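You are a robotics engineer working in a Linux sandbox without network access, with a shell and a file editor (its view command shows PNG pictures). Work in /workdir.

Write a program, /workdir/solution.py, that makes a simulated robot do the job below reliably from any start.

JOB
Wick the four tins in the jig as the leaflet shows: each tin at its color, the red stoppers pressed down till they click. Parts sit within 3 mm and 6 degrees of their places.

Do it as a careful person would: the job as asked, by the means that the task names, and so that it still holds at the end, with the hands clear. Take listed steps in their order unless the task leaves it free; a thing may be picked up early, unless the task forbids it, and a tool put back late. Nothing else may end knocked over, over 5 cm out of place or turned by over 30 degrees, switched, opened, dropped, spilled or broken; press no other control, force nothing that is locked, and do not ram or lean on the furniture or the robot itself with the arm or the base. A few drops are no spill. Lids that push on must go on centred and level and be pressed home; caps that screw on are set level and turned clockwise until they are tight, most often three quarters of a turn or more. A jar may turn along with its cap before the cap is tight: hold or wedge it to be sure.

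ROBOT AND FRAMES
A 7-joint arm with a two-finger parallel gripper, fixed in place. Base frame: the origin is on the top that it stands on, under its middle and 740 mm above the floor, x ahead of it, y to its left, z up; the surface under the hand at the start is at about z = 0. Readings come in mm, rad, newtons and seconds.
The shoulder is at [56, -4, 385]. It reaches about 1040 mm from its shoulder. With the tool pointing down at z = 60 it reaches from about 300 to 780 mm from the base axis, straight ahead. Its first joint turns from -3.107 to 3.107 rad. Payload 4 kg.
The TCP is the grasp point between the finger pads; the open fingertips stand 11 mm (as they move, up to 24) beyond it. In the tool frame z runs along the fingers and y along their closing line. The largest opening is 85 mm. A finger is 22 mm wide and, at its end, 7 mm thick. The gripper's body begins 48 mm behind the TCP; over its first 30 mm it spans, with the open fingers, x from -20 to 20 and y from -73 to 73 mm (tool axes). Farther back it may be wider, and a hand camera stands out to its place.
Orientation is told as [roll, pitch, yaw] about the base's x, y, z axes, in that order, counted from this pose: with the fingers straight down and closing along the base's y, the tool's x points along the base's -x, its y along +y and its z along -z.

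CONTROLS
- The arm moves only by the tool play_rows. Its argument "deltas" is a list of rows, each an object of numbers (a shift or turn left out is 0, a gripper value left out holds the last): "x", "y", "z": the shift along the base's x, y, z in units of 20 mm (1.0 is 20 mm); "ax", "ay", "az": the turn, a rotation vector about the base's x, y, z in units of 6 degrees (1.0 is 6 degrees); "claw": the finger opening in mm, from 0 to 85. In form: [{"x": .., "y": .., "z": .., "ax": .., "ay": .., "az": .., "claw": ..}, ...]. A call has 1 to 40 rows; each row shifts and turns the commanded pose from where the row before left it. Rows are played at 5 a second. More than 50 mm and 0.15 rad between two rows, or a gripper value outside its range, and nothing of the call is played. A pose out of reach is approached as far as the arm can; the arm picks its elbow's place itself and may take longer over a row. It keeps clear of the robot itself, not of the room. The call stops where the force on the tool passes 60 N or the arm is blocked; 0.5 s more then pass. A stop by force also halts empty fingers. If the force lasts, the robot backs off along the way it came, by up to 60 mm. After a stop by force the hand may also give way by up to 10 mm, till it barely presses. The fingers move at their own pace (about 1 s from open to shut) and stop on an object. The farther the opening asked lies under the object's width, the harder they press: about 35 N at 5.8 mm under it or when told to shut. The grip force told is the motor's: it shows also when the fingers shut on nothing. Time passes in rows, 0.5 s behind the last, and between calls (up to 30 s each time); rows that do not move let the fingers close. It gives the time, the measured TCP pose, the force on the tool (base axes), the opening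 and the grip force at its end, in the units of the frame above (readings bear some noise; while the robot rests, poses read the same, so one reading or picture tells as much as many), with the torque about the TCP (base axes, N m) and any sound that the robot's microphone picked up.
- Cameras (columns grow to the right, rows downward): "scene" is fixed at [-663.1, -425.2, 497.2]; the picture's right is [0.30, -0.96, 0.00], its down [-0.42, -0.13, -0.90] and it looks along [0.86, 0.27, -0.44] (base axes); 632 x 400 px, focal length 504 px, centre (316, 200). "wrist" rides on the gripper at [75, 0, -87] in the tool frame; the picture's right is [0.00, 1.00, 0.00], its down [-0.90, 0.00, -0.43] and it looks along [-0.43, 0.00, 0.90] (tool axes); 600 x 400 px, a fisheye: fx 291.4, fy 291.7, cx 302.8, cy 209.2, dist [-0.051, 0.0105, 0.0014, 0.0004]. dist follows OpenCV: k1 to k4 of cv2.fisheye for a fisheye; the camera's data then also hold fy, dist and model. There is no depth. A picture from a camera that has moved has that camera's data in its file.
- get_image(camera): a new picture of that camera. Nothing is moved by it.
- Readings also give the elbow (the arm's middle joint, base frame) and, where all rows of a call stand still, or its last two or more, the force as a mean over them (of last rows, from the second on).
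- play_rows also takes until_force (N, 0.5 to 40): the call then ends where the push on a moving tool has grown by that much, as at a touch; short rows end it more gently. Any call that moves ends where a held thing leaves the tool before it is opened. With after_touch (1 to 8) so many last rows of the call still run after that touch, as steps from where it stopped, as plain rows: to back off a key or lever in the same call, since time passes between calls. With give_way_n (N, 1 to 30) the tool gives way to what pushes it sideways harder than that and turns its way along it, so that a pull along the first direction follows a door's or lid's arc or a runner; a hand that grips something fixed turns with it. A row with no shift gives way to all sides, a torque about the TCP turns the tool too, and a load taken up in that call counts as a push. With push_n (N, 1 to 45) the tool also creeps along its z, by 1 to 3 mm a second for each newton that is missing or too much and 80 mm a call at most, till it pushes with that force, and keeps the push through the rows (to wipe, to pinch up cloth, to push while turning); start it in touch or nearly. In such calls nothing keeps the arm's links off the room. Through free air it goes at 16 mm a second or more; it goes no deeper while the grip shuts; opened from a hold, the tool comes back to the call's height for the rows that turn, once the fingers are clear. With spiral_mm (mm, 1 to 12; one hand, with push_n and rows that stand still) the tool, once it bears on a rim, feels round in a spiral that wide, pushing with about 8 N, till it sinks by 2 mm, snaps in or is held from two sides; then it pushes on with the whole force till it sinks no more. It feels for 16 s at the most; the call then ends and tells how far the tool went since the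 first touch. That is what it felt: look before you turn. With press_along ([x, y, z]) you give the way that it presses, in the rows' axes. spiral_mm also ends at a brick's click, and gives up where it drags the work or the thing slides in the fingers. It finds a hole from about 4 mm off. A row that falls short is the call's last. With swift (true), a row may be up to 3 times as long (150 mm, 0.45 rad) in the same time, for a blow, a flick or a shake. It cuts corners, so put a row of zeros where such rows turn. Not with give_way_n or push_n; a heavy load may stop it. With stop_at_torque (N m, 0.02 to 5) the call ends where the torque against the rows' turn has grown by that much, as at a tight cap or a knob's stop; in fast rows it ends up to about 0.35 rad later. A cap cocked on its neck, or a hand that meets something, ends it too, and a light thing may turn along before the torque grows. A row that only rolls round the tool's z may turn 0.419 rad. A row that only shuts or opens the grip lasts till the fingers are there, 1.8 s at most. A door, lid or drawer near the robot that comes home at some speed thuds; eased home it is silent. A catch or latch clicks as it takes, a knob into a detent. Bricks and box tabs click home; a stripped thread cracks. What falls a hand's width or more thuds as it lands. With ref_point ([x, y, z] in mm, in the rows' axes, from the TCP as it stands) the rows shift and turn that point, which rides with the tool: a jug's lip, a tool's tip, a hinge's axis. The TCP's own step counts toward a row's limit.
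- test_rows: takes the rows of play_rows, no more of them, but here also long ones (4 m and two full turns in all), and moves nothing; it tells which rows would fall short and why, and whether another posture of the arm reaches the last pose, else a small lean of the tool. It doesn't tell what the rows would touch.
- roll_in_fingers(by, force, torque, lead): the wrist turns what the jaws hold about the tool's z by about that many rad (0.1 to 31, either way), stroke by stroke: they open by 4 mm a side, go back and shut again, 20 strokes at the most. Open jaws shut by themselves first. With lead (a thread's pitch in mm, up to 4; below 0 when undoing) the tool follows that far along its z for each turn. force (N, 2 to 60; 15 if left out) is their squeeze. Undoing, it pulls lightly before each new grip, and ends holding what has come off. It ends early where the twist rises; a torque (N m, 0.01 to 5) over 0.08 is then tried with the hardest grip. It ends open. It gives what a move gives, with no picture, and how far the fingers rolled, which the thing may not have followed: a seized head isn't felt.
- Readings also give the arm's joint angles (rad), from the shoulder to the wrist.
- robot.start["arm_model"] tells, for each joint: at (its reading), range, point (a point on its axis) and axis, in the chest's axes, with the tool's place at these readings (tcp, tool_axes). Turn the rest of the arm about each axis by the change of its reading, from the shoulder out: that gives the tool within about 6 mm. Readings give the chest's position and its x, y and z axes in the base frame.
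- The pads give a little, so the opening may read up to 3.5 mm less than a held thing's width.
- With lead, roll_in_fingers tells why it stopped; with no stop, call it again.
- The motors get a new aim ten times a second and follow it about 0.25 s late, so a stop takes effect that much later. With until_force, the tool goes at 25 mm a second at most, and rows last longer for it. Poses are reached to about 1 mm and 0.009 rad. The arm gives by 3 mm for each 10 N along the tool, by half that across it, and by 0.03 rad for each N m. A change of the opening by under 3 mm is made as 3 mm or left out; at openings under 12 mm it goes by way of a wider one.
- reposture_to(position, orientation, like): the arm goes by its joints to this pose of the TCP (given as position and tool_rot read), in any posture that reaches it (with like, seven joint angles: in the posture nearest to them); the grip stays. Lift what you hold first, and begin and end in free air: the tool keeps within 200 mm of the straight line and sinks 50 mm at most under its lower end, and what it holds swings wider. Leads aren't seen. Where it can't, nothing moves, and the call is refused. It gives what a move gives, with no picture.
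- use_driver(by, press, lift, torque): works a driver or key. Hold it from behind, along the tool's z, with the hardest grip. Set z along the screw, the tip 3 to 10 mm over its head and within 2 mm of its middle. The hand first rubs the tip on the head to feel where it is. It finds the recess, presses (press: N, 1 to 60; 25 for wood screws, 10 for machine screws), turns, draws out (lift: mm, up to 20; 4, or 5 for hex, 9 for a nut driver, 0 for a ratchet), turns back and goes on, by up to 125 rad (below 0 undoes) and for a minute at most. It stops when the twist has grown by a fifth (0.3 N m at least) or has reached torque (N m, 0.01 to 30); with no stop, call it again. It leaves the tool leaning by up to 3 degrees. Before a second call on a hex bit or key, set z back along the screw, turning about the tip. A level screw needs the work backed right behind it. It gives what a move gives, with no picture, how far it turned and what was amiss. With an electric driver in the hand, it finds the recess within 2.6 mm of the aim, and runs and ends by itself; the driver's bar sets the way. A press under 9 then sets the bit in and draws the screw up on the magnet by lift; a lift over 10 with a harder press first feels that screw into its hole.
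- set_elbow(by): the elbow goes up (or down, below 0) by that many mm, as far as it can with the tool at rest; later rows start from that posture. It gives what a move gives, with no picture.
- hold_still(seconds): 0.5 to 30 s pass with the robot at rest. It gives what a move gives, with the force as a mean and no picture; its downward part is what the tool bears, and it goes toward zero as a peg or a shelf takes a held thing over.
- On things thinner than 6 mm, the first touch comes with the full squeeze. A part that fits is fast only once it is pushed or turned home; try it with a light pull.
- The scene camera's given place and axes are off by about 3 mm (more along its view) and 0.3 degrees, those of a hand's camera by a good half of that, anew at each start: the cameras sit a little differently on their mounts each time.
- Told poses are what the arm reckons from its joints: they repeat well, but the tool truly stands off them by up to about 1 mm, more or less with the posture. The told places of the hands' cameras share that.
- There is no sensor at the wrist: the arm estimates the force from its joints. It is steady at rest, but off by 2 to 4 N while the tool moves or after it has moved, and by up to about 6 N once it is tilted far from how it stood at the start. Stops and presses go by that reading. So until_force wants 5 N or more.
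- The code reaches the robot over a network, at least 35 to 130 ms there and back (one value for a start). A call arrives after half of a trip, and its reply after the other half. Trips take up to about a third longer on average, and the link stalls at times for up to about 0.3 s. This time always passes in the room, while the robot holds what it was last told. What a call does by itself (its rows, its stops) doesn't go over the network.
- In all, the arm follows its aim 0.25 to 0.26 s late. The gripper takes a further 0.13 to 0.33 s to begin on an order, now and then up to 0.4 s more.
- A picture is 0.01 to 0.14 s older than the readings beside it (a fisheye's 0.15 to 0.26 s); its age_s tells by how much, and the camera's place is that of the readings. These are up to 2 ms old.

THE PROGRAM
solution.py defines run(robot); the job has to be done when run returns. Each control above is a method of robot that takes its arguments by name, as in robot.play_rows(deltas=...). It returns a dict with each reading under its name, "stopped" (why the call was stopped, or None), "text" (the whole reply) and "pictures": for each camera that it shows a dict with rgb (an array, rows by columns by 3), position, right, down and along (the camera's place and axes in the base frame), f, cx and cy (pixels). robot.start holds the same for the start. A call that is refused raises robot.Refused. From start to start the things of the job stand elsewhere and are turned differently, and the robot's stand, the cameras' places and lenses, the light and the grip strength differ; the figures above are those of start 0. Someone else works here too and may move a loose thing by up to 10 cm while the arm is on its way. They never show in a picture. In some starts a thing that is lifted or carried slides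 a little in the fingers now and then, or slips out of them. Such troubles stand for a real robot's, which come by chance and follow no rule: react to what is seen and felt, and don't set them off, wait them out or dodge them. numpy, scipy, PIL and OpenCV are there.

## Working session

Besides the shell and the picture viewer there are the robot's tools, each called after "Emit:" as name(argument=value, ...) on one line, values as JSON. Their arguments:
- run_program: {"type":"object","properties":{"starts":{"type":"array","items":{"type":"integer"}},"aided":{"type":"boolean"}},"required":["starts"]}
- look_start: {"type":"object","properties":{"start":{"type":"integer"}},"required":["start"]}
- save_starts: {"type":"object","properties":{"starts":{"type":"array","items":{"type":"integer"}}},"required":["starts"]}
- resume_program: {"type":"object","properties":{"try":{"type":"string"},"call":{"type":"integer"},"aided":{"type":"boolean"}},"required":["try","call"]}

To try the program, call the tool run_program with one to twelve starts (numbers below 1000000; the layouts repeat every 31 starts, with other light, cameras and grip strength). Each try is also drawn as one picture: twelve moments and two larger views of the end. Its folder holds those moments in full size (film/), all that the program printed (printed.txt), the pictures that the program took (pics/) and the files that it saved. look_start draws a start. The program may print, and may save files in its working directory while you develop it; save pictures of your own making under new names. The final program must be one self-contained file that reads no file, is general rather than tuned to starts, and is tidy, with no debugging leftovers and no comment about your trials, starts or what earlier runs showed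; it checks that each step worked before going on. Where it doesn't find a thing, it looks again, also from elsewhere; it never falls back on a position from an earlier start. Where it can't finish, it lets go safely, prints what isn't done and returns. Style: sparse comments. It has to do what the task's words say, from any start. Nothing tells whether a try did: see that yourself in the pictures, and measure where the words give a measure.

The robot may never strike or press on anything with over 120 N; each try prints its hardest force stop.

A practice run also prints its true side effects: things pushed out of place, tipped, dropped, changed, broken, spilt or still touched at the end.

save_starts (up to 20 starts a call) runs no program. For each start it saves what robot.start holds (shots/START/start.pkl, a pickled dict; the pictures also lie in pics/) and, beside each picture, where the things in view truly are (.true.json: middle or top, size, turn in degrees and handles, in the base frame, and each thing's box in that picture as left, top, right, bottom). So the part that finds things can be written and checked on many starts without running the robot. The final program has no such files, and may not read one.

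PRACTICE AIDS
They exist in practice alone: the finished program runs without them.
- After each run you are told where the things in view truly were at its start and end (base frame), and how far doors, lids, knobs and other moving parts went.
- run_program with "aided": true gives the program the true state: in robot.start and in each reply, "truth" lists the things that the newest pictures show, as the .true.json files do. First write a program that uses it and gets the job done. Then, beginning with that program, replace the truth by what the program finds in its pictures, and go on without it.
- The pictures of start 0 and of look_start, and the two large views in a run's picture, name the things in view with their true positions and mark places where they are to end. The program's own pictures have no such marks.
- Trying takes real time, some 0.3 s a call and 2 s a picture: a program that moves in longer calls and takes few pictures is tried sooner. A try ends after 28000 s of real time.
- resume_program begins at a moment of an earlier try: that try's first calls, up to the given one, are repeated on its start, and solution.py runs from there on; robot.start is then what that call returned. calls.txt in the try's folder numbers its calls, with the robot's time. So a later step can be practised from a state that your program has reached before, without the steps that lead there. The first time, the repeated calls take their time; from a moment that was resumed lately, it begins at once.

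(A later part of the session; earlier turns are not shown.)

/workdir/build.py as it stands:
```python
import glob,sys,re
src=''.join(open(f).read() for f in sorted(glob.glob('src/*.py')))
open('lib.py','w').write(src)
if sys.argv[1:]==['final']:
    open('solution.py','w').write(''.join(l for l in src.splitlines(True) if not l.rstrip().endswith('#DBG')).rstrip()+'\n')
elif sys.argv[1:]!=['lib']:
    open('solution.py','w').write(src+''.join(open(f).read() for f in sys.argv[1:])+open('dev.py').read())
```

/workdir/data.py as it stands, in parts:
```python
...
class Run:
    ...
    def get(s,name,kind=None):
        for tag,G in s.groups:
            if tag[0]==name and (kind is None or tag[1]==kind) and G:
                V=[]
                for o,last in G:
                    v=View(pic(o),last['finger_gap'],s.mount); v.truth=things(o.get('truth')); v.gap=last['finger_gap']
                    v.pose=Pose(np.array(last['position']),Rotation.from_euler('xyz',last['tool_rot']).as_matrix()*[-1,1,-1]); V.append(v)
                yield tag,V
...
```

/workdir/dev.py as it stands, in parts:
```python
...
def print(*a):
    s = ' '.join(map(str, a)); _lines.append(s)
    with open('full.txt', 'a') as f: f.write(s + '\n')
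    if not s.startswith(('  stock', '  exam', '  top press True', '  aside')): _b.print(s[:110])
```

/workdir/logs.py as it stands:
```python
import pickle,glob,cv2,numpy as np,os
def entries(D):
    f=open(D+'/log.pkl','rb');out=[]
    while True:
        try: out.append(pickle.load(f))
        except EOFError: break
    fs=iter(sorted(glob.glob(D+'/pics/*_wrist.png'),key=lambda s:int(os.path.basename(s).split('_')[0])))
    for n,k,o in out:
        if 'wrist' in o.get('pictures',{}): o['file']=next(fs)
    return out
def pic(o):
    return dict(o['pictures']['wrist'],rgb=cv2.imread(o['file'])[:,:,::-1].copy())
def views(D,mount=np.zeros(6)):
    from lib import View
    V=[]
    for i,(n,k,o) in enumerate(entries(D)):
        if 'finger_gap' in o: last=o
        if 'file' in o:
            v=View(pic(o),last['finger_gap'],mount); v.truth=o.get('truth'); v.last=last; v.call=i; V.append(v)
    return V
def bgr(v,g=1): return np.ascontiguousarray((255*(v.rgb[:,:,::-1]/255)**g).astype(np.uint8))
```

```bash
cd /workdir && cat x_trace.py; cat runs/028_start22/full.txt | head -8; cat runs/028_start150/full.txt | cut -c1-140; python3 - <<'EOF'
from data import *
R=Run('028_start22')
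for i,(n,k,o) in enumerate(R.E):
    if n=='play_rows' and k.get('until_force')==12 and o['stopped']: print(i,o['position'],o['contact_force'])
EOF
```

```text
import sys; from logs import *
from lib import *
D=sys.argv[1]; E=entries('runs/'+D)
if len(sys.argv)==2:
    print(' '.join('%d:%s'%(i,''.join(str(x)[:4] for x in a['tag'][:3] if not hasattr(x,'shape'))) for i,(n,a,o) in enumerate(E) if n=='tag' and a['tag'][0] in('pre','over','tour'))); sys.exit()
lo,hi=int(sys.argv[2]),int(sys.argv[3]); pos=(0,0)
for i,(n,a,o) in enumerate(E):
    if 'position' in o: pos=o['position']
    if not lo<=i<=hi or n=='hold_still': continue
    if n=='tag': print(i,a['tag'])
    elif n=='note': print(i,'note',a['what'],a['foot'].round(1),round(bearing(a['axes'][:,0]),1),'ref',a['ref'].round(1),round(bearing(a['ref_axes'][:,0]),1),round(a['score'],2))
    elif n=='get_image': print('   ',o['file'].split('/')[-1][:4],[(t['name'][-4:],[int(x) for x in t['centre']],int(t['yaw']),t['tilt']) for t in o.get('truth') or [] if apart(t['centre'],pos)<60])
    else: print(i,n[:4],len(a.get('deltas',[])),a.get('until_force',''),a.get('deltas',[{}])[0].get('claw',''),o['position'],np.degrees(o['tool_rot']).round(0),o['contact_force'],o['finger_gap'],o.get('heard',''),(o['stopped'] or '')[:40])
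  stock 16 / 16 min 0.44
Looking again: the arm stopped (stopped in row 17: the force on the tool changed by as much as was asked; the commanded pose now lies on the row's line, as far along as the tool got).
  stock 15 / 16 min 0.52 tin[290. 463.  21.] l0
  stock 16 / 16 min 0.45 tin[289. 463.  21.] l0 bar[ 137. -155.    6.] l0
  exam tin[290. 463.  21.] l0 s0.66 [(0, 0.2)]
  straighten wick [0. 0. 0.] 0 0 0.0
  straighten wick [0. 0. 0.] 0 0 0.0
  straighten wick [0. 0. 0.] 0 0 0.0
  stock 16 / 16 min 0.46
  SWING STOP the held thing left the tool; the commanded pose is now the measured one [407.1  20.6 163. ]
Looking again: the arm stopped (the held thing left the tool; the commanded pose is now the measured one).
  stock 8 / 8 min 0.48 bar[419.  46.   6.] l0
  straighten wick [0. 0. 0.] 0 0 0.0
  straighten wick [0. 0. 0.] 0 0 0.0
  straighten wick [0. 0. 0.] 0 0 0.0
  straighten wick [0. 0. 0.] 0 0 0.0
  straighten wick [0. 0. 0.] 0 0 0.0
  straighten wick [0. 0. 0.] 0 0 0.0
  righting bar [-0.   0.9  0. ] 0 6
  exam bar[419.  46.   6.] l179 s0.64 []
  at bar d2.5 s0.52
  aside bar tilt 40 -> -29 lean 109 low -0.4
  exam bar[385. 525.   8.] l90 s0.59 [(90, 0.6)]
  at bar d3.4 s0.51
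  refused 2 [75. 60.  0. 58. 36. 76. 61.] [ 43.  43.   0. 108.  83. -31. -44.] [378. 529. 195.] [380. 518. 195.]
  refused 1 [57. 51.  0. 67. -4. 60. 65.] [ 43.  43.   0. 108.  83. -31. -44.] [379. 523. 195.] [380. 518. 195.]
  refused 0 [ 49.  45.   0.  87. -32.  40.  80.] [ 43.  43.   0. 108.  83. -31. -44.] [380. 520. 195.] [380. 518. 195.]
  aside bar tilt 36 -> -44 lean 9 low 0.9
  exam bar[380. 527.   6.] l0 s0.61 [(0, 0.5)]
  bar dz -2.5 [0. 0.] tilt 0
  straighten wick [0. 0. 0.] 0 0 0.0
  straighten wick [0. 0. 0.] 0 0 0.0
  straighten bar [-0.4  0.2  0. ] 0 -29 0.36
  straighten bar [ 0.3 -0.3  0. ] 0 -15 0.33
  top press True tilt 0
  straighten bar [0.5 1.2 0. ] 0 33 0.35
  straighten bar [0.4 0.8 0. ] 0 16 0.36
All four tins are wicked.
48 [236.9, 465.1, 56.0] [-0.2, -0.6, 3.1]
```

```bash
cd /workdir && python3 x_trace.py 028_start22 34 50
```

```text
34 ('cal', array([282.81693298, 210.09441385,   0.        ]), np.float64(90.07434587462589), array([ 1.40519257,  0.83774053, -0.75929376, -2.38504771,  3.46447539,
       -1.50583963]))
35 play 1  71.1 [315.8, -87.5, 239.6] [ 0. -5. 30.] [-0.6, 0.1, 0.4] 71.1  
36 repo 0   [235.9, 464.4, 165.3] [   0.   -8. -113.] [-0.9, -1.6, -0.2] 71.1  
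37 play 2   [236.3, 464.5, 125.0] [   0.   -8. -113.] [-0.4, -0.6, 1.0] 71.1  
38 ('pre', 'tin')
39 play 2   [194.8, 481.3, 124.9] [   0.   -8. -113.] [0.0, -2.0, 1.0] 71.1  
    046_ [(' tin', [236, 463, 21], -87, 0)]
42 play 3   [277.9, 446.9, 125.1] [  -0.   -8. -113.] [-1.7, -2.2, 0.2] 71.1  
    050_ [(' tin', [236, 463, 21], -87, 0)]
45 play 2   [236.2, 464.1, 124.7] [   0.   -8. -113.] [0.7, -2.3, -0.5] 71.1  
46 note pre [236.4 463.3   0. ] 0.0 ref [235.9 463.2   0. ] 0.0 0.68
47 play 1   [236.4, 463.9, 124.5] [   0.   -8. -112.] [0.9, -2.2, -0.4] 71.1  
48 play 17 12  [236.9, 465.1, 56.0] [   0.   -8. -113.] [-0.2, -0.6, 3.1] 71.4  stopped in row 17: the force on the tool
49 play 4   [236.7, 463.7, 164.1] [   0.   -8. -113.] [-1.1, -1.4, -1.0] 71.1  
50 ('tour',)
```

```bash
cd /workdir && python3 build.py final && python3 x_lint.py && cp solution.py final_028.py && grep -n "#\|truth\|open(\|print(" solution.py && sed -n '/^def best_first/q;p' solution.py | sed -n '132,520p'
```

```text
unused ['run'] ['run', '__call__']
undefined set()
long [] lines 1720 comments 13 docstrings 53
15:# Lengths are in mm and angles in degrees.
26:# Hue, its spread and the least saturation.
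30:# Heights at which a fallen part may lie: table, wick rest, jig and tins.
33:# Match scores that show a thing anywhere, and where it is expected.
380:# Radius and heights of the round parts' lower and upper edges; radius of a hole on top and below.
457:            # Of a lying wick, the lit upper side shows.
674:        # Wood that lies on wood shows only by its edges.
934:        # Farther round, the arm would meet the pole on the stand.
1008:        # A loaded arm springs outward, so the push slants inward.
1026:# How far behind the fingertips a thing is gripped, its width there, and the squeeze.
1227:# Where the hand looks from, in the jig's frame: x, y, height, heading and tilt.
1443:# Heights over a seat: from which a part is felt down, at which it has caught, and at which it can be shifted.
1555:        # The two ends of a lying stopper look much alike.
1663:            print(f"Looking again: {trouble}.")
1714:        print(f"Stopped: {error}.")
1720:    print("Not done: " + ", ".join(missing) if missing else "All four tins are wicked.")

class View:
    """A picture of the wrist camera, with the mount's error taken out."""

    def __init__(self, picture, gap, mount):
        self.rgb = picture["rgb"].astype(np.float32)
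        self.focal = np.array([picture["f"], picture["fy"]])
        self.centre = np.array([picture["cx"], picture["cy"]])
        self.lens = np.r_[np.asarray(picture["dist"], float)[::-1], 1.0]
        self.told_eye = np.array(picture["position"], float)
        told = np.array([picture["right"], picture["down"], picture["along"]], float)
        self.told_axes = Rotation.from_matrix(told).as_matrix()
        self.remount(mount)
        self.clear = self._unhidden(gap)

    def remount(self, mount):
        self.eye = self.told_eye + mount[:3] @ self.told_axes
        self.axes = Rotation.from_rotvec(-mount[3:] / 1000).as_matrix() @ self.told_axes

    def _image_of(self, q):
        r = np.hypot(q[..., 0], q[..., 1]) + 1e-9
        angle = np.arctan2(r, q[..., 2])
        scale = angle * np.polyval(self.lens, angle ** 2) / r
        return q[..., :2] * scale[..., None] * self.focal + self.centre

    def pixel(self, points):
        return self._image_of((np.asarray(points, float) - self.eye) @ self.axes.T)

    def point(self, pixels, z):
        m = (np.asarray(pixels, float) - self.centre) / self.focal
        angle = seen = np.linalg.norm(m, axis=-1, keepdims=True) + 1e-9
        for _ in range(6):
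            angle = seen / np.polyval(self.lens, angle ** 2)
        ray = np.concatenate([m * np.sin(angle) / seen, np.cos(angle)], -1) @ self.axes
        return self.eye + ray * (z - self.eye[2]) / np.minimum(ray[..., 2:], -1e-3)

    @staticmethod
    def sample(image, pixels):
        grid = pixels.reshape(len(pixels), -1, 2).astype(np.float32)
        values = np.concatenate([cv2.remap(image, grid[k:k + 30000], None, cv2.INTER_LINEAR)
                                 for k in range(0, len(grid), 30000)])
        return values.reshape(pixels.shape[:-1] + image.shape[2:])

    def sees(self, points):
        return self.sample(self.clear, self.pixel(np.atleast_2d(points))) > 0.99

    def _unhidden(self, gap):
        mask = np.zeros(self.rgb.shape[:2], np.uint8)
        cv2.circle(mask, tuple(int(c) for c in self.centre), int(1.02 * self.focal[0]), 1, -1)
        grid = np.array(list(itertools.product((-1, 0, 1), repeat=3)))
        for middle, half in finger_boxes(gap):
            corners = self._image_of((middle + grid * half - CAMERA_AT) @ CAMERA_AXES.T)
            cv2.fillConvexPoly(mask, cv2.convexHull(corners.round().astype(np.int32)), 0)
        return cv2.erode(mask, np.ones((7, 7)), borderValue=0).astype(np.float32)

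    @cached_property
    def balanced(self):
        soft = cv2.GaussianBlur(self.rgb, (0, 0), 0.6)
        top, low = soft.max(2), soft.min(2)
        pale = (self.clear > 0) & (top < 245) & (low > 30) & (low > 0.6 * top)
        cast = np.ones(3)
        if pale.sum() > 2000:
            cast = np.median(soft[pale] / soft[pale].mean(1, keepdims=True), axis=0)
        even, burnt = soft / cast, np.clip((soft - 235) / 15, 0, 1)
        return (even + burnt * (even.max(2, keepdims=True) - even)).astype(np.float32)

    def tinted(self, colour):
        middle, spread, least_sat = TINTS[colour]
        hue, sat, value = cv2.split(cv2.cvtColor(self.balanced, cv2.COLOR_RGB2HSV))
        return ((abs(wrap(hue - middle)) < spread) & (sat > least_sat) & (sat * value > 9)) * self.clear

    def _tones(self):
        """Brightness, yellowness and redness on a scale that shade hardly changes."""
        mix = np.array([[0.33, 0.34, 0.33], [0.6, 0.6, -1.2], [0.8, -0.8, 0.0]], np.float32)
        return cv2.transform(100 * np.log(cv2.GaussianBlur(self.rgb, (0, 0), 0.7) + 25), mix)

    def _levelled(self, vectors, noise):
        size = np.linalg.norm(vectors, axis=2, keepdims=True)
        vectors = vectors / (size + noise * np.median(size[self.clear > 0]) + 0.3)
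        return cv2.GaussianBlur(vectors, (0, 0), 0.8) * self.clear[..., None]

    def _steps(self):
        dx, dy = (cv2.Scharr(self._tones(), -1, k, 1 - k, scale=1 / 32) for k in (1, 0))
        vectors = np.dstack([(dy * dy - dx * dx).sum(2), -2 * (dx * dy).sum(2)])
        return vectors / np.sqrt(np.linalg.norm(vectors, axis=2, keepdims=True) + 1e-6)

    @cached_property
    def borders(self):
        """The direction of colour steps, as vectors at twice their angle."""
        return self._levelled(self._steps(), 3)

    @cached_property
    def blurred_borders(self):
        return cv2.GaussianBlur(self.borders, (0, 0), 2.2)

    @cached_property
    def crisp_borders(self):
        vectors = self._steps()
        size = np.linalg.norm(vectors, axis=2)
        peak = cv2.dilate(size, cv2.getStructuringElement(cv2.MORPH_ELLIPSE, (7, 7)))
        return vectors * (self.clear / (peak + 3 * np.median(size[self.clear > 0]) + 0.3))[..., None]

    def _lines(self, contrast):
        def shifted(image, by):
            return cv2.warpAffine(image, np.c_[np.eye(2), by], image.shape[1::-1], borderMode=cv2.BORDER_REPLICATE)

        tones, vectors = self._tones(), np.zeros(self.clear.shape + (2,), np.float32)
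        for (x, y, _), twice in zip(circle(16), circle(8)):
            line = sum(shifted(tones, (k * x, k * y)) for k in (-3, -1.5, 0, 1.5, 3)) / 5
            strength = 0
            for width in (2.2, 4.2):
                a, b = (line - shifted(line, (-k * y, k * x)) for k in (-width, width))
                strength = np.maximum(strength, contrast(a, b))
            vectors += strength[..., None] * twice[:2].astype(np.float32)
        return vectors

    @cached_property
    def streaks(self):
        lines = self._lines(lambda a, b: np.linalg.norm(a + b, axis=2) - np.linalg.norm(a - b, axis=2))
        return self._levelled(lines, 6)

    @cached_property
    def pale_streaks(self):
        return self._levelled(self._lines(lambda a, b: 0.1 * np.minimum(a, b)[..., 0]), 6)

    def edges(self, points, normals, along, reach, polarity=None):
        """The strongest colour step near each point of an outline.

        Gives the pixels, the outline's normals in the picture, and which are usable."""
        start = self.pixel(points)
        tangent = unit(self.pixel(points + 0.1 * along) - start)
        normal = tangent[:, ::-1] * [1, -1]
        normal *= np.sign(((self.pixel(points + 0.1 * normals) - start) * normal).sum(1))[:, None]
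        offsets = np.arange(-reach - 0.75, reach + 0.76, 0.25)
        line = start[:, None] + normal[:, None] * offsets[:, None]
        profile = sum(self.sample(self.rgb, line + k * tangent[:, None]) for k in (-1, 0, 1)) / 3
        step = profile[:, 6:] - profile[:, :-6]
        size = np.linalg.norm(step, axis=2) if polarity is None else step @ np.asarray(polarity)
        size = ndimage.gaussian_filter1d(size, 1.5, axis=1, mode="nearest")
        best = size.argmax(1)
        good = (best > 0) & (best < size.shape[1] - 1) & (size.max(1) > 7)
        good &= self.sample(self.clear, line).min(1) > 0.5
        return start + normal * offsets[3:-3][best, None], normal, good


def blobs(mask, least_area):
    count, labels, stats, _ = cv2.connectedComponentsWithStats(mask.astype(np.uint8))
    for k in range(1, count):
        x, y, w, h, area = stats[k]
        if area >= least_area:
            yield np.argwhere(labels[y:y + h, x:x + w] == k)[:, ::-1] + [x, y]


def bounding_box(points):
    """Middle, length, width and bearing of the least rectangle round level points."""
    (x, y), (a, b), angle = cv2.minAreaRect(points[:, :2].astype(np.float32))
    return np.array([x, y, 0.0]), max(a, b), min(a, b), angle if a >= b else angle + 90


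def misfit(view, points, found):
    pixels, normals, good = found
    return ((view.pixel(points[good]) - pixels[good]) * normals[good]).sum(1)


def robust_fit(residuals, start):
    return least_squares(residuals, start, loss="cauchy", f_scale=0.6, max_nfev=25).x


def jig_outlines():
    label, label_normals = rectangle(LABEL_SIZE, 4, inset=3)
    edge, edge_normals = rectangle(JIG_SIZE, 8, inset=5)
    rim = circle(36)
    return [(np.vstack([label + [x, LABEL_Y, JIG_TOP] for x in POCKET_X]),
             np.tile(label_normals, (4, 1)), None),
            (np.vstack([rim * POCKET_R + [x, 0, JIG_TOP] for x in POCKET_X]),
             np.tile(rim, (4, 1)), (0.6, 0.6, 0.6)),
            (edge + [0, JIG_SHIFT, JIG_TOP], edge_normals, (-1.2, 0.0, 0.8))]


JIG_OUTLINES = jig_outlines()
JIG_POINTS = np.vstack([points for points, _, _ in JIG_OUTLINES])


def jig_at(x, y, yaw):
    return Thing("jig", np.array([x, y, 0.0]), turn(UP, yaw))


def jig_edges(view, jig, reach):
    found = [view.edges(jig.world(points), normals @ jig.axes.T,
                        np.cross(UP, normals) @ jig.axes.T, reach, polarity)
             for points, normals, polarity in JIG_OUTLINES]
    return [np.concatenate(part) for part in zip(*found)]


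def colour_costs(views, patches):
    colours = [view.sample(view.balanced, view.pixel(points))[view.sees(points)]
               for view, points in zip(views, patches) if len(points)]
    if sum(map(len, colours)) < 10:
        return np.full(len(TIN_COLOURS), 180.0)
    hue = cv2.cvtColor(np.median(np.vstack(colours), axis=0)[None, None], cv2.COLOR_RGB2HSV)[0, 0, 0]
    return abs(wrap(hue - np.array([TINTS[name][0] for name in TIN_COLOURS])))


def label_costs(views, jig):
    border = rectangle((LABEL_SIZE[0] - 5, LABEL_SIZE[1] - 4), 2)[0]
    return np.array([colour_costs(views, [jig.world(border + [x, LABEL_Y, JIG_TOP])] * len(views)) for x in POCKET_X])


def find_jig(view):
    """Try each label-shaped patch as each of the labels; all four pockets have to show."""
    pocket = abs(JIG_POINTS[:, :1] - POCKET_X).argmin(1)
    best, best_score = None, 0.4
    for name in ("blue", "teal"):
        mask = cv2.morphologyEx(view.tinted(name), cv2.MORPH_CLOSE, np.ones((5, 5)))
        for pixels in blobs(mask, 80):
            middle, length, width, angle = bounding_box(view.point(pixels, JIG_TOP))
            if not (50 < length < 70 and 11 < width < 26):
                continue
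            for yaw, x in itertools.product((angle, angle + 180), POCKET_X):
                pose = np.r_[(middle - turn(UP, yaw) @ [x, LABEL_Y, 0])[:2], yaw]
                if view.sees(jig_at(*pose).world(JIG_POINTS)).mean() < 0.8:
                    continue
                for reach in (9, 6, 4, 2.5):
                    found = jig_edges(view, jig_at(*pose), reach)
                    pose = robust_fit(lambda p: misfit(view, jig_at(*p).world(JIG_POINTS), found), pose)
                close = abs(misfit(view, jig_at(*pose).world(JIG_POINTS), found)) < 1
                score = (np.bincount(pocket[found[2]][close], minlength=4) / np.bincount(pocket)).min()
                if score > best_score:
                    best, best_score = replace(jig_at(*pose), score=score), score
    return best


def calibrate(views, jig):
    """Fit the jig's place and the camera's mount to views from several sides."""
    def residuals(x):
        points = jig_at(*x[6:]).world(JIG_POINTS)
        for view in views:
            view.remount(x[:6])
        return np.concatenate([misfit(v, points, f) for v, f in zip(views, found)] + [x[:6] * 0.1])

    x = np.r_[np.zeros(6), jig.foot[:2], jig.yaw]
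    for reach in (7, 4, 2.5, 1.5):
        found = [jig_edges(view, jig_at(*x[6:]), reach) for view in views]
        x = robust_fit(residuals, x)
        error = np.median(abs(residuals(x)))
    return jig_at(*x[6:]), x[:6], error


# Radius and heights of the round parts' lower and upper edges; radius of a hole on top and below.
EDGES = {"tin": (29.2, 1.5, 41.5), "stopper": (7.7, 0.6, 12.4)}
HOLES = {"bar": (2.3, 5.0), "stopper": (1.7, 4.5)}


def segment(start, end, count):
    points = np.linspace(start, end, count + 2)[1:-1]
    return points, np.tile(unit(np.subtract(end, start)), (count, 1))


def ring(radius, z, count, eye=None):
    """A level circle; given an eye, only the part that faces it."""
    out = circle(count)
    if eye is not None:
        out = out[out @ eye > radius]
    return out * radius + UP * z, np.cross(UP, out)


def prism_edges(profile, width, eye):
    """The edges that show of a clockwise profile in x and z, drawn out along y."""
    corners = np.insert(np.array(profile, float), 1, 0, axis=1)
    sides = np.roll(corners, -1, axis=0) - corners
    faces, half = (np.cross(sides, LEFT) * (eye - corners)).sum(1) > 0, LEFT * width / 2
    for k, (corner, side) in enumerate(zip(corners, sides)):
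        lines = [(corner + sign * half, side) for sign in (-1, 1) if faces[k] or sign * eye[1] > width / 2]
        hollow = np.cross(sides[k - 1], side)[1] < 0
        if faces[[k - 1, k]].sum() > hollow:
            lines.append((corner - half, 2 * half))
        for start, line in lines:
            broadside = 1 - (unit(line) @ unit(eye)) ** 2
            yield segment(start, start + line, int(2.4 * np.linalg.norm(line) ** 0.5 * broadside))


def outline(thing, eye):
    """Points and directions, in the thing's frame, of the edges that show from the eye."""
    length, width, height = SIZE[thing.kind]
    eye = thing.local(eye)
    top, bottom = eye[2] > height, eye[2] < 0
    parts = []
    if thing.kind in HOLES and abs(unit(eye)[2]) > 0.35:
        parts.append(ring(HOLES[thing.kind][bottom.item()], height if top else BAR_FEET * (thing.kind == "bar"), 18))
    if thing.kind == "wick":
        parts.append(ring(length / 2, 1.7, 24))
    elif thing.kind in EDGES:
        radius, low, high = EDGES[thing.kind]
        parts += [ring(radius, high, 48, None if top else eye), ring(radius, low, 48, None if bottom else eye)]
        if apart(eye, UP) > 2 * radius:
            spread = np.degrees(np.arccos(radius / apart(eye, UP)))
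            count = int(8 * height / radius * apart(unit(eye), UP)) + 1
            sides = [turn(UP, bearing(eye) + k * spread)[:, 0] * radius for k in (-1, 1)]
            parts += [segment(side, side + UP * height, count) for side in sides]
    else:
        end = [(length / 2, height), (length / 2, 0)]
        if thing.kind == "bar":
            end += [(BAR_SPAN / 2, 0), (BAR_SPAN / 2, BAR_FEET)]
        parts += prism_edges(end + [(-x, z) for x, z in end[::-1]], width, eye)
    return [np.vstack(part) for part in zip(*parts)]


def evidence(view, vectors, points, along):
    """How well the picture's lines follow these lines, and how much of them is in sight."""
    if points.size > 100000 and along.ndim < 3:
        return np.hstack([evidence(view, vectors, half, along) for half in np.array_split(points, 2)])
    pixels = view.pixel(points)
    x, y = unit(view.pixel(points + 0.2 * along) - pixels).transpose(2, 0, 1)
    seen = view.sample(vectors, pixels)
    return (seen[..., 0] * (x * x - y * y) + seen[..., 1] * 2 * x * y).mean(1), view.sample(view.clear, pixels).mean(1)


class Match:
    """Scores poses near a thing's own by its edges in some views, from 0 (none) to about 0.7."""

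    def __init__(self, thing, views, borders="borders", stride=1, rod_only=False):
        self.parts = [(view, getattr(view, borders), *(part[::stride] for part in outline(thing, view.eye)))
                      for view in views if not rod_only]
        self.blanks = []
        if thing.kind == "wick":
            # Of a lying wick, the lit upper side shows.
            lying = thing.lean > 45
            low, high, count = (18, 56, 12) if rod_only else (6, SIZE["wick"][2], 24)
            side = 1.6 * thing.axes[2] * lying
            rod = segment(side + UP * low, side + UP * high, count)
            self.parts += [(view, view.pale_streaks if lying else view.streaks, *rod) for view in views]
            if lying and not rod_only:
                self.blanks = [(view, view.pale_streaks, *segment(side + UP * z, side + UP * (z + 8), 4))
                               for view in views for z in (-9, 75)]

    def __call__(self, feet, axes):
        def summed(parts):
            return np.sum([evidence(view, vectors, np.reshape(feet, (-1, 1, 3)) + points @ axes.T, along @ axes.T)
                           for view, vectors, points, along in parts], axis=0)

        total, sight = summed(self.parts)
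        return (total - (0.4 * summed(self.blanks)[0] if self.blanks else 0)) / (sight + 0.2)


def search(thing, views, reach, yaws=(0,), step=1.25):
    steps = np.arange(-reach, reach + 0.1, step)
    feet = thing.foot + np.array([[x, y, 0] for x in steps for y in steps])
    match = Match(thing, views)
    scores = np.array([match(feet, turn(UP, yaw) @ thing.axes) for yaw in yaws])
    k, best = np.unravel_index(scores.argmax(), scores.shape)
    return replace(thing, foot=feet[best], axes=turn(UP, yaws[k]) @ thing.axes, score=scores.max())


def refine(thing, views, shifts, spins=(), **options):
    """Climb to the best match, by shifts along and turns about the given directions."""
    def placed(x):
        spin = x[len(shifts):] @ np.reshape(spins, (-1, 3))
        axes = turn(spin, 1.5) @ thing.axes
        return thing.middle + x[:len(shifts)] @ shifts - axes[:, 2] * SIZE[thing.kind][2] / 2, axes

    match, count = Match(thing, views, **options), len(shifts) + len(spins)
    fit = minimize(lambda x: 2e-4 * x @ x - match(*placed(x))[0], np.zeros(count), method="Nelder-Mead",
                   options={"initial_simplex": np.eye(count + 1, count, -1), "xatol": 0.05, "fatol": 1e-3})
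    foot, axes = placed(fit.x)
    return replace(thing, foot=foot, axes=axes, score=match(foot, axes)[0])
```

Emit:
run_program(starts=[1001,2002,3003,4004,5005,6006,7007,8008,9009,10010])

```text
start 1001: the program ran to its end; ended at 1143 s after 774 calls; force stops 0; side effects: none; picture: runs/029_start1001/film.png
truly, at the start (base frame, mm): teal tin middle [402.0, 536.0, 21.0], turned -56.0 degrees; waxed wick middle [317.0, 432.0, 25.0], turned 21.0 degrees; wick bar middle [159.0, 229.0, 6.0], turned -69.0 degrees; pink tin middle [289.0, 709.0, 21.0], turned 173.0 degrees; waxed wick middle [457.0, 418.0, 37.0], turned -70.0 degrees; wick bar middle [369.0, 109.0, 6.0], turned -69.0 degrees; yellow tin middle [444.0, 632.0, 21.0], turned -98.0 degrees; waxed wick middle [375.0, 337.0, 41.0], turned -94.0 degrees; wick bar middle [395.0, -11.0, 6.0], turned 107.0 degrees; blue tin middle [192.0, 599.0, 21.0], turned 80.0 degrees; waxed wick middle [441.0, 321.0, 37.0], turned 40.0 degrees; wick bar middle [263.0, 91.0, 6.0], turned 166.0 degrees; red wick stopper middle [333.0, 225.0, 7.0], turned -109.0 degrees; red wick stopper middle [416.0, 209.0, 7.0], turned 88.0 degrees; red wick stopper middle [437.0, 253.0, 7.0], turned 111.0 degrees; red wick stopper middle [436.0, 96.0, 7.0], turned -88.0 degrees
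truly, at the end (base frame, mm): teal tin middle [283.0, 495.0, 29.0], turned -42.0 degrees; waxed wick middle [283.0, 496.0, 49.0], turned -9.0 degrees; wick bar middle [283.0, 496.0, 51.0], turned 0.0 degrees; pink tin middle [283.0, 406.0, 29.0], turned 156.0 degrees; waxed wick middle [283.0, 226.0, 49.0], turned -67.0 degrees; wick bar middle [283.0, 314.0, 51.0], turned 0.0 degrees; yellow tin middle [283.0, 315.0, 29.0], turned -103.0 degrees; waxed wick middle [283.0, 315.0, 49.0], turned -97.0 degrees; wick bar middle [283.0, 225.0, 51.0], turned 180.0 degrees; blue tin middle [283.0, 226.0, 29.0], turned 51.0 degrees; waxed wick middle [282.0, 405.0, 49.0], turned 63.0 degrees; wick bar middle [283.0, 405.0, 51.0], turned 180.0 degrees; red wick stopper middle [283.0, 496.0, 64.0], turned -83.0 degrees; red wick stopper middle [283.0, 226.0, 64.0], turned 111.0 degrees; red wick stopper middle [282.0, 405.0, 64.0], turned 143.0 degrees; red wick stopper middle [283.0, 315.0, 64.0], turned -53.0 degrees
Looking again: the tin is no longer where it was.
All four tins are wicked.

start 2002: the program ran to its end; ended at 1201 s after 807 calls; force stops 0; side effects: none; picture: runs/029_start2002/film.png
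truly, at the start (base frame, mm): teal tin middle [625.0, 165.0, 21.0], turned 36.0 degrees; waxed wick middle [610.0, 36.0, 37.0], turned 128.0 degrees; wick bar middle [379.0, -277.0, 6.0], turned 128.0 degrees; pink tin middle [623.0, 419.0, 21.0], turned 177.0 degrees; waxed wick middle [563.0, -15.0, 37.0], turned 72.0 degrees; wick bar middle [178.0, -217.0, 6.0], turned -61.0 degrees; yellow tin middle [755.0, 144.0, 21.0], turned 118.0 degrees; waxed wick middle [494.0, 1.0, 41.0], turned -135.0 degrees; wick bar middle [233.0, -128.0, 6.0], turned -76.0 degrees; blue tin middle [474.0, 290.0, 21.0], turned 22.0 degrees; waxed wick middle [422.0, 10.0, 37.0], turned 110.0 degrees; wick bar middle [341.0, -351.0, 6.0], turned -119.0 degrees; red wick stopper middle [382.0, -85.0, 7.0], turned 10.0 degrees; red wick stopper middle [343.0, -59.0, 7.0], turned -171.0 degrees; red wick stopper middle [511.0, -67.0, 7.0], turned -35.0 degrees; red wick stopper middle [418.0, -162.0, 7.0], turned 97.0 degrees
truly, at the end (base frame, mm): teal tin middle [515.0, 185.0, 29.0], turned 32.0 degrees; waxed wick middle [516.0, 184.0, 49.0], turned 153.0 degrees; wick bar middle [324.0, -7.0, 51.0], turned 135.0 degrees; pink tin middle [451.0, 121.0, 29.0], turned 155.0 degrees; waxed wick middle [387.0, 58.0, 49.0], turned 87.0 degrees; wick bar middle [515.0, 184.0, 51.0], turned -45.0 degrees; yellow tin middle [388.0, 58.0, 29.0], turned 102.0 degrees; wick bar middle [451.0, 121.0, 51.0], turned -46.0 degrees; blue tin middle [324.0, -6.0, 29.0], turned -11.0 degrees; waxed wick middle [451.0, 122.0, 49.0], turned 126.0 degrees; wick bar middle [388.0, 58.0, 51.0], turned -45.0 degrees; red wick stopper middle [325.0, -7.0, 64.0], turned 23.0 degrees; red wick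 stopper middle [516.0, 184.0, 64.0], turned -125.0 degrees; red wick stopper middle [387.0, 58.0, 64.0], turned -8.0 degrees; red wick stopper middle [451.0, 122.0, 64.0], turned 127.0 degrees; wick rest middle [511.0, 19.0, 4.0], turned -135.0 degrees
Looking again: the arm stopped (stopped in row 5: the held thing left the tool; the commanded pose is now the measured one).
Looking again: the arm stopped (stopped in row 4: the held thing left the tool; the commanded pose is now the measured one).
Looking again: the bar is no longer where it was.
All four tins are wicked.

start 3003: the program ran to its end; ended at 809 s after 592 calls; force stops 0; side effects: none; picture: runs/029_start3003/film.png
truly, at the start (base frame, mm): teal tin middle [422.0, 509.0, 21.0], turned 83.0 degrees; waxed wick middle [358.0, 493.0, 37.0], turned 154.0 degrees; wick bar middle [317.0, 61.0, 6.0], turned -162.0 degrees; pink tin middle [188.0, 587.0, 21.0], turned 64.0 degrees; waxed wick middle [449.0, 415.0, 37.0], turned -42.0 degrees; wick bar middle [227.0, -50.0, 6.0], turned -151.0 degrees; yellow tin middle [406.0, 701.0, 21.0], turned 167.0 degrees; waxed wick middle [352.0, 305.0, 37.0], turned 85.0 degrees; wick bar middle [188.0, 32.0, 6.0], turned -65.0 degrees; blue tin middle [276.0, 581.0, 21.0], turned 92.0 degrees; waxed wick middle [463.0, 280.0, 37.0], turned 95.0 degrees; wick bar middle [373.0, -46.0, 6.0], turned -143.0 degrees; red wick stopper middle [343.0, 259.0, 7.0], turned 159.0 degrees; red wick stopper middle [411.0, 119.0, 7.0], turned -17.0 degrees; red wick stopper middle [456.0, 236.0, 7.0], turned -2.0 degrees; red wick stopper middle [340.0, 125.0, 7.0], turned -148.0 degrees
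truly, at the end (base frame, mm): teal tin middle [282.0, 446.0, 29.0], turned 91.0 degrees; waxed wick middle [283.0, 175.0, 49.0], turned 142.0 degrees; wick bar middle [283.0, 174.0, 51.0], turned -180.0 degrees; pink tin middle [283.0, 355.0, 29.0], turned 48.0 degrees; waxed wick middle [284.0, 355.0, 49.0], turned -27.0 degrees; wick bar middle [283.0, 355.0, 51.0], turned 0.0 degrees; yellow tin middle [284.0, 265.0, 29.0], turned -111.0 degrees; waxed wick middle [284.0, 265.0, 49.0], turned 87.0 degrees; wick bar middle [283.0, 445.0, 51.0], turned 180.0 degrees; blue tin middle [283.0, 175.0, 29.0], turned 55.0 degrees; waxed wick middle [283.0, 445.0, 49.0], turned 124.0 degrees; wick bar middle [285.0, 265.0, 51.0], turned 0.0 degrees; red wick stopper middle [284.0, 355.0, 64.0], turned 172.0 degrees; red wick stopper middle [283.0, 175.0, 64.0], turned 0.0 degrees; red wick stopper middle [284.0, 265.0, 64.0], turned 16.0 degrees; red wick stopper middle [283.0, 445.0, 64.0], turned -103.0 degrees
truly, parts that move: light switch rocker turns from -7 (shut) to 7 (open) degrees: 7 at the start, 7 to 7 on the way, 7 at the end
All four tins are wicked.

start 4004: the program ran to its end; ended at 830 s after 579 calls; force stops 0; side effects: none; picture: runs/029_start4004/film.png
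truly, at the start (base frame, mm): teal tin middle [309.0, 465.0, 21.0], turned 27.0 degrees; waxed wick middle [348.0, 300.0, 41.0], turned -90.0 degrees; wick bar middle [243.0, -68.0, 6.0], turned -143.0 degrees; pink tin middle [150.0, 594.0, 21.0], turned 13.0 degrees; waxed wick middle [398.0, 296.0, 37.0], turned -114.0 degrees; wick bar middle [298.0, 108.0, 6.0], turned 89.0 degrees; yellow tin middle [434.0, 548.0, 21.0], turned 33.0 degrees; waxed wick middle [297.0, 182.0, 37.0], turned 96.0 degrees; wick bar middle [265.0, -183.0, 6.0], turned 98.0 degrees; blue tin middle [81.0, 387.0, 21.0], turned -49.0 degrees; waxed wick middle [348.0, 150.0, 41.0], turned -90.0 degrees; wick bar middle [323.0, -85.0, 6.0], turned 89.0 degrees; red wick stopper middle [310.0, 41.0, 7.0], turned -133.0 degrees; red wick stopper middle [402.0, 85.0, 7.0], turned -46.0 degrees; red wick stopper middle [410.0, 150.0, 7.0], turned -132.0 degrees; red wick stopper middle [404.0, -54.0, 7.0], turned 180.0 degrees
truly, at the end (base frame, mm): teal tin middle [232.0, 345.0, 29.0], turned 27.0 degrees; waxed wick middle [233.0, 166.0, 49.0], turned -61.0 degrees; wick bar middle [232.0, 256.0, 51.0], turned 180.0 degrees; pink tin middle [232.0, 255.0, 29.0], turned -10.0 degrees; waxed wick middle [232.0, 346.0, 49.0], turned -98.0 degrees; wick bar middle [232.0, 345.0, 51.0], turned 180.0 degrees; yellow tin middle [233.0, 166.0, 29.0], turned 26.0 degrees; waxed wick middle [233.0, 76.0, 49.0], turned 103.0 degrees; wick bar middle [233.0, 76.0, 51.0], turned 180.0 degrees; blue tin middle [233.0, 75.0, 29.0], turned -140.0 degrees; waxed wick middle [232.0, 256.0, 49.0], turned -61.0 degrees; wick bar middle [233.0, 166.0, 51.0], turned -180.0 degrees; red wick stopper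 middle [233.0, 76.0, 64.0], turned -127.0 degrees; red wick stopper middle [232.0, 256.0, 64.0], turned -21.0 degrees; red wick stopper middle [232.0, 346.0, 64.0], turned -102.0 degrees; red wick stopper middle [233.0, 166.0, 64.0], turned -126.0 degrees
All four tins are wicked.

start 5005: the program ran to its end; ended at 956 s after 654 calls; force stops 0; side effects: none; picture: runs/029_start5005/film.png
truly, at the start (base frame, mm): teal tin middle [379.0, 556.0, 21.0], turned -179.0 degrees; waxed wick middle [401.0, 459.0, 37.0], turned -153.0 degrees; wick bar middle [286.0, 67.0, 6.0], turned -98.0 degrees; pink tin middle [227.0, 762.0, 21.0], turned -91.0 degrees; waxed wick middle [390.0, 400.0, 37.0], turned -175.0 degrees; wick bar middle [75.0, 259.0, 6.0], turned 148.0 degrees; yellow tin middle [352.0, 688.0, 21.0], turned -72.0 degrees; waxed wick middle [396.0, 317.0, 37.0], turned -174.0 degrees; wick bar middle [411.0, -27.0, 6.0], turned -145.0 degrees; blue tin middle [93.0, 584.0, 21.0], turned 103.0 degrees; waxed wick middle [320.0, 314.0, 41.0], turned -91.0 degrees; wick bar middle [457.0, 74.0, 6.0], turned 125.0 degrees; red wick stopper middle [352.0, 252.0, 7.0], turned -109.0 degrees; red wick stopper middle [306.0, 225.0, 7.0], turned 153.0 degrees; red wick stopper middle [317.0, 168.0, 7.0], turned -155.0 degrees; red wick stopper middle [373.0, 99.0, 7.0], turned -24.0 degrees
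truly, at the end (base frame, mm): teal tin middle [233.0, 495.0, 29.0], turned -164.0 degrees; waxed wick middle [234.0, 226.0, 49.0], turned -162.0 degrees; wick bar middle [232.0, 405.0, 51.0], turned 0.0 degrees; pink tin middle [232.0, 405.0, 29.0], turned -167.0 degrees; waxed wick middle [233.0, 405.0, 49.0], turned -166.0 degrees; wick bar middle [232.0, 495.0, 51.0], turned 180.0 degrees; yellow tin middle [233.0, 315.0, 29.0], turned -80.0 degrees; waxed wick middle [234.0, 316.0, 49.0], turned -161.0 degrees; wick bar middle [233.0, 225.0, 51.0], turned 0.0 degrees; blue tin middle [232.0, 225.0, 29.0], turned 71.0 degrees; waxed wick middle [233.0, 496.0, 49.0], turned -66.0 degrees; wick bar middle [233.0, 316.0, 51.0], turned -180.0 degrees; red wick stopper middle [234.0, 226.0, 64.0], turned -98.0 degrees; red wick stopper middle [233.0, 405.0, 64.0], turned -176.0 degrees; red wick stopper middle [234.0, 316.0, 64.0], turned -112.0 degrees; red wick stopper middle [233.0, 496.0, 64.0], turned 41.0 degrees
Looking again: the stopper is no longer where it was.
All four tins are wicked.

start 6006: the program ran to its end; ended at 1109 s after 749 calls; force stops 0; side effects: none; picture: runs/029_start6006/film.png
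truly, at the start (base frame, mm): teal tin middle [352.0, 566.0, 21.0], turned -77.0 degrees; waxed wick middle [392.0, 488.0, 37.0], turned 152.0 degrees; wick bar middle [425.0, 67.0, 6.0], turned 38.0 degrees; pink tin middle [118.0, 735.0, 21.0], turned 160.0 degrees; waxed wick middle [292.0, 381.0, 37.0], turned 34.0 degrees; wick bar middle [158.0, 33.0, 6.0], turned 126.0 degrees; yellow tin middle [409.0, 663.0, 21.0], turned -67.0 degrees; waxed wick middle [385.0, 271.0, 37.0], turned 169.0 degrees; wick bar middle [255.0, 103.0, 6.0], turned 60.0 degrees; blue tin middle [226.0, 636.0, 21.0], turned 43.0 degrees; waxed wick middle [347.0, 316.0, 41.0], turned -89.0 degrees; wick bar middle [295.0, -15.0, 6.0], turned -58.0 degrees; red wick stopper middle [283.0, 242.0, 7.0], turned 24.0 degrees; red wick stopper middle [328.0, 187.0, 7.0], turned -12.0 degrees; red wick stopper middle [384.0, 228.0, 7.0], turned -177.0 degrees; red wick stopper middle [337.0, 267.0, 7.0], turned -91.0 degrees
truly, at the end (base frame, mm): teal tin middle [233.0, 496.0, 29.0], turned -62.0 degrees; waxed wick middle [233.0, 494.0, 49.0], turned 177.0 degrees; wick bar middle [234.0, 225.0, 51.0], turned 0.0 degrees; pink tin middle [233.0, 405.0, 29.0], turned 122.0 degrees; wick bar middle [234.0, 495.0, 51.0], turned 1.0 degrees; yellow tin middle [233.0, 315.0, 29.0], turned -97.0 degrees; waxed wick middle [234.0, 315.0, 49.0], turned -167.0 degrees; wick bar middle [234.0, 314.0, 51.0], turned 0.0 degrees; blue tin middle [232.0, 225.0, 29.0], turned 12.0 degrees; waxed wick middle [232.0, 405.0, 49.0], turned -79.0 degrees; wick bar middle [233.0, 404.0, 51.0], turned 0.0 degrees; red wick stopper middle [233.0, 494.0, 64.0], turned 68.0 degrees; red wick stopper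 middle [233.0, 225.0, 64.0], turned 34.0 degrees; red wick stopper middle [232.0, 405.0, 64.0], turned -150.0 degrees; red wick stopper middle [234.0, 315.0, 64.0], turned -57.0 degrees; wick rest middle [346.0, 390.0, 4.0], turned -89.0 degrees
Looking again: the arm stopped (stopped in row 5: the held thing left the tool; the commanded pose is now the measured one).
All four tins are wicked.

start 7007: the program ran to its end; ended at 1280 s after 854 calls; force stops 0; side effects: none; picture: runs/029_start7007/film.png
truly, at the start (base frame, mm): teal tin middle [398.0, 446.0, 21.0], turned 160.0 degrees; waxed wick middle [379.0, 359.0, 37.0], turned 36.0 degrees; wick bar middle [138.0, -124.0, 6.0], turned -115.0 degrees; pink tin middle [123.0, 512.0, 21.0], turned -5.0 degrees; waxed wick middle [355.0, 225.0, 37.0], turned -169.0 degrees; wick bar middle [336.0, -121.0, 6.0], turned 101.0 degrees; yellow tin middle [265.0, 545.0, 21.0], turned -128.0 degrees; waxed wick middle [454.0, 138.0, 37.0], turned -10.0 degrees; wick bar middle [457.0, -176.0, 6.0], turned 55.0 degrees; blue tin middle [194.0, 374.0, 21.0], turned 94.0 degrees; waxed wick middle [398.0, 150.0, 41.0], turned -90.0 degrees; wick bar middle [146.0, 37.0, 6.0], turned -95.0 degrees; red wick stopper middle [371.0, 59.0, 7.0], turned 162.0 degrees; red wick stopper middle [324.0, 6.0, 7.0], turned -156.0 degrees; red wick stopper middle [369.0, -49.0, 7.0], turned -31.0 degrees; red wick stopper middle [413.0, -41.0, 7.0], turned -122.0 degrees
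truly, at the end (base frame, mm): teal tin middle [283.0, 345.0, 29.0], turned 158.0 degrees; waxed wick middle [284.0, 254.0, 49.0], turned 39.0 degrees; wick bar middle [284.0, 343.0, 51.0], turned 0.0 degrees; pink tin middle [283.0, 255.0, 29.0], turned -42.0 degrees; waxed wick middle [282.0, 74.0, 49.0], turned 166.0 degrees; wick bar middle [283.0, 74.0, 51.0], turned 180.0 degrees; yellow tin middle [283.0, 165.0, 29.0], turned -165.0 degrees; waxed wick middle [285.0, 344.0, 49.0], turned 19.0 degrees; wick bar middle [284.0, 164.0, 51.0], turned 180.0 degrees; blue tin middle [283.0, 75.0, 29.0], turned 109.0 degrees; waxed wick middle [284.0, 165.0, 49.0], turned -82.0 degrees; wick bar middle [283.0, 254.0, 51.0], turned 0.0 degrees; red wick stopper middle [284.0, 254.0, 64.0], turned -157.0 degrees; red wick stopper middle [285.0, 344.0, 64.0], turned -97.0 degrees; red wick stopper middle [283.0, 74.0, 64.0], turned -7.0 degrees; red wick stopper middle [284.0, 165.0, 64.0], turned -82.0 degrees
Looking again: the tin is no longer where it was.
All four tins are wicked.

start 8008: the program ran to its end; ended at 1260 s after 846 calls; force stops 0; side effects: none; picture: runs/029_start8008/film.png
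truly, at the start (base frame, mm): teal tin middle [412.0, 433.0, 21.0], turned -178.0 degrees; waxed wick middle [362.0, 364.0, 37.0], turned -85.0 degrees; wick bar middle [190.0, 17.0, 6.0], turned 111.0 degrees; pink tin middle [128.0, 551.0, 21.0], turned 57.0 degrees; waxed wick middle [361.0, 275.0, 37.0], turned 105.0 degrees; wick bar middle [140.0, -99.0, 6.0], turned -136.0 degrees; yellow tin middle [315.0, 591.0, 21.0], turned 107.0 degrees; waxed wick middle [354.0, 142.0, 37.0], turned -80.0 degrees; wick bar middle [285.0, -96.0, 6.0], turned 125.0 degrees; blue tin middle [272.0, 480.0, 21.0], turned 148.0 degrees; waxed wick middle [346.0, 99.0, 37.0], turned 111.0 degrees; wick bar middle [431.0, -85.0, 6.0], turned -174.0 degrees; red wick stopper middle [385.0, 66.0, 7.0], turned -98.0 degrees; red wick stopper middle [372.0, 8.0, 7.0], turned -142.0 degrees; red wick stopper middle [404.0, 100.0, 7.0], turned -76.0 degrees; leaflet middle [574.0, 265.0, 133.0], turned -93.0 degrees
truly, at the end (base frame, mm): teal tin middle [283.0, 345.0, 29.0], turned -171.0 degrees; waxed wick middle [284.0, 344.0, 49.0], turned -81.0 degrees; wick bar middle [283.0, 255.0, 51.0], turned 180.0 degrees; pink tin middle [283.0, 255.0, 29.0], turned 19.0 degrees; waxed wick middle [283.0, 165.0, 49.0], turned 91.0 degrees; wick bar middle [284.0, 344.0, 51.0], turned 180.0 degrees; yellow tin middle [283.0, 165.0, 29.0], turned 70.0 degrees; wick bar middle [283.0, 165.0, 51.0], turned -180.0 degrees; blue tin middle [283.0, 76.0, 29.0], turned 94.0 degrees; waxed wick middle [283.0, 256.0, 49.0], turned 129.0 degrees; wick bar middle [283.0, 75.0, 51.0], turned -180.0 degrees; red wick stopper middle [283.0, 165.0, 64.0], turned -68.0 degrees; red wick stopper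 middle [283.0, 75.0, 64.0], turned -60.0 degrees; red wick stopper middle [283.0, 256.0, 64.0], turned -51.0 degrees; red wick stopper middle [284.0, 344.0, 64.0], turned -173.0 degrees; wick rest middle [398.0, 225.0, 4.0], turned -90.0 degrees
Looking again: the arm stopped (stopped in row 4: the held thing left the tool; the commanded pose is now the measured one).
Looking again: the arm stopped (stopped in row 4: the held thing left the tool; the commanded pose is now the measured one).
All four tins are wicked.

start 9009: the program ran to its end; ended at 902 s after 667 calls; force stops 0; side effects: none; picture: runs/029_start9009/film.png
truly, at the start (base frame, mm): teal tin middle [384.0, 484.0, 21.0], turned -161.0 degrees; waxed wick middle [337.0, 385.0, 37.0], turned 160.0 degrees; wick bar middle [335.0, -101.0, 6.0], turned 41.0 degrees; pink tin middle [325.0, 687.0, 21.0], turned -125.0 degrees; waxed wick middle [446.0, 406.0, 37.0], turned -136.0 degrees; wick bar middle [553.0, -22.0, 6.0], turned -81.0 degrees; yellow tin middle [478.0, 582.0, 21.0], turned 133.0 degrees; waxed wick middle [339.0, 281.0, 37.0], turned -122.0 degrees; wick bar middle [469.0, -9.0, 6.0], turned 22.0 degrees; blue tin middle [165.0, 556.0, 21.0], turned 112.0 degrees; waxed wick middle [341.0, 193.0, 37.0], turned 40.0 degrees; wick bar middle [152.0, 123.0, 6.0], turned -98.0 degrees; red wick stopper middle [341.0, 121.0, 7.0], turned 128.0 degrees; red wick stopper middle [238.0, 40.0, 7.0], turned -25.0 degrees; red wick stopper middle [453.0, 209.0, 7.0], turned 73.0 degrees; red wick stopper middle [367.0, 16.0, 7.0], turned -124.0 degrees
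truly, at the end (base frame, mm): teal tin middle [283.0, 395.0, 29.0], turned -169.0 degrees; waxed wick middle [283.0, 394.0, 49.0], turned 161.0 degrees; wick bar middle [284.0, 124.0, 51.0], turned -180.0 degrees; pink tin middle [283.0, 305.0, 29.0], turned 153.0 degrees; waxed wick middle [282.0, 214.0, 49.0], turned -134.0 degrees; wick bar middle [283.0, 304.0, 51.0], turned 0.0 degrees; yellow tin middle [282.0, 215.0, 29.0], turned 111.0 degrees; wick bar middle [282.0, 214.0, 51.0], turned 180.0 degrees; blue tin middle [283.0, 125.0, 29.0], turned 61.0 degrees; waxed wick middle [284.0, 305.0, 49.0], turned 62.0 degrees; wick bar middle [284.0, 394.0, 51.0], turned 180.0 degrees; red wick stopper middle [284.0, 305.0, 64.0], turned 155.0 degrees; red wick stopper middle [283.0, 394.0, 64.0], turned 80.0 degrees; red wick stopper middle [282.0, 214.0, 64.0], turned 98.0 degrees; red wick stopper middle [283.0, 124.0, 64.0], turned -107.0 degrees; wick rest middle [398.0, 275.0, 4.0], turned -90.0 degrees
All four tins are wicked.

start 10010: the program ran to its end; ended at 832 s after 602 calls; force stops 0; side effects: none; picture: runs/029_start10010/film.png
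truly, at the start (base frame, mm): teal tin middle [467.0, -59.0, 21.0], turned -154.0 degrees; waxed wick middle [484.0, -155.0, 37.0], turned -99.0 degrees; wick bar middle [60.0, -185.0, 6.0], turned -129.0 degrees; pink tin middle [425.0, 225.0, 21.0], turned 9.0 degrees; waxed wick middle [363.0, -147.0, 37.0], turned -106.0 degrees; wick bar middle [80.0, -412.0, 6.0], turned -98.0 degrees; yellow tin middle [618.0, -16.0, 21.0], turned -154.0 degrees; waxed wick middle [363.0, -265.0, 37.0], turned -145.0 degrees; wick bar middle [-44.0, -180.0, 6.0], turned 110.0 degrees; blue tin middle [485.0, 86.0, 21.0], turned -153.0 degrees; waxed wick middle [317.0, -246.0, 41.0], turned -135.0 degrees; wick bar middle [-43.0, -266.0, 6.0], turned -59.0 degrees; red wick stopper middle [287.0, -195.0, 7.0], turned 157.0 degrees; red wick stopper middle [118.0, -315.0, 7.0], turned -151.0 degrees; red wick stopper middle [249.0, -292.0, 7.0], turned -38.0 degrees; red wick stopper middle [286.0, -437.0, 7.0], turned 10.0 degrees
truly, at the end (base frame, mm): teal tin middle [374.0, -27.0, 29.0], turned -146.0 degrees; waxed wick middle [374.0, -27.0, 49.0], turned -83.0 degrees; wick bar middle [374.0, -28.0, 51.0], turned -45.0 degrees; pink tin middle [310.0, -90.0, 29.0], turned -36.0 degrees; waxed wick middle [246.0, -154.0, 49.0], turned -156.0 degrees; wick bar middle [183.0, -218.0, 51.0], turned -45.0 degrees; yellow tin middle [246.0, -155.0, 29.0], turned 162.0 degrees; waxed wick middle [309.0, -91.0, 49.0], turned -123.0 degrees; wick bar middle [310.0, -91.0, 51.0], turned 135.0 degrees; blue tin middle [183.0, -218.0, 29.0], turned 132.0 degrees; wick bar middle [246.0, -154.0, 51.0], turned 135.0 degrees; red wick stopper middle [374.0, -27.0, 64.0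], turned -157.0 degrees; red wick stopper middle [182.0, -217.0, 64.0], turned -113.0 degrees; red wick stopper middle [246.0, -154.0, 64.0], turned -23.0 degrees; red wick stopper middle [309.0, -91.0, 64.0], turned 54.0 degrees; wick rest middle [370.0, -193.0, 4.0], turned -135.0 degrees
All four tins are wicked.
```

```bash
cd /workdir && ls runs/029_start2002 runs/029_start2002/film && ls runs/029_start2002/pics | tail -4 && head -3 runs/029_start2002/calls.txt && tail -3 runs/029_start2002/calls.txt; df -h . | tail -1
```

```text
runs/029_start2002:
calls.txt
film
film.png
pics
printed.txt
solution.py

runs/029_start2002/film:
00_0s.png
01_39s.png
02_96s.png
03_137s.png
04_198s.png
05_273s.png
06_380s.png
07_548s.png
08_756s.png
09_886s.png
10_1043s.png
11_1201s.png
857_wrist.json
857_wrist.png
860_wrist.json
860_wrist.png
1 1.1 s hold_still
2 1.2 s get_image
3 4.1 s reposture_to
805 1198.5 s play_rows
806 1199.7 s play_rows
807 1200.9 s play_rows
/dev/vda        252G  8.8G   73G  11% /
```

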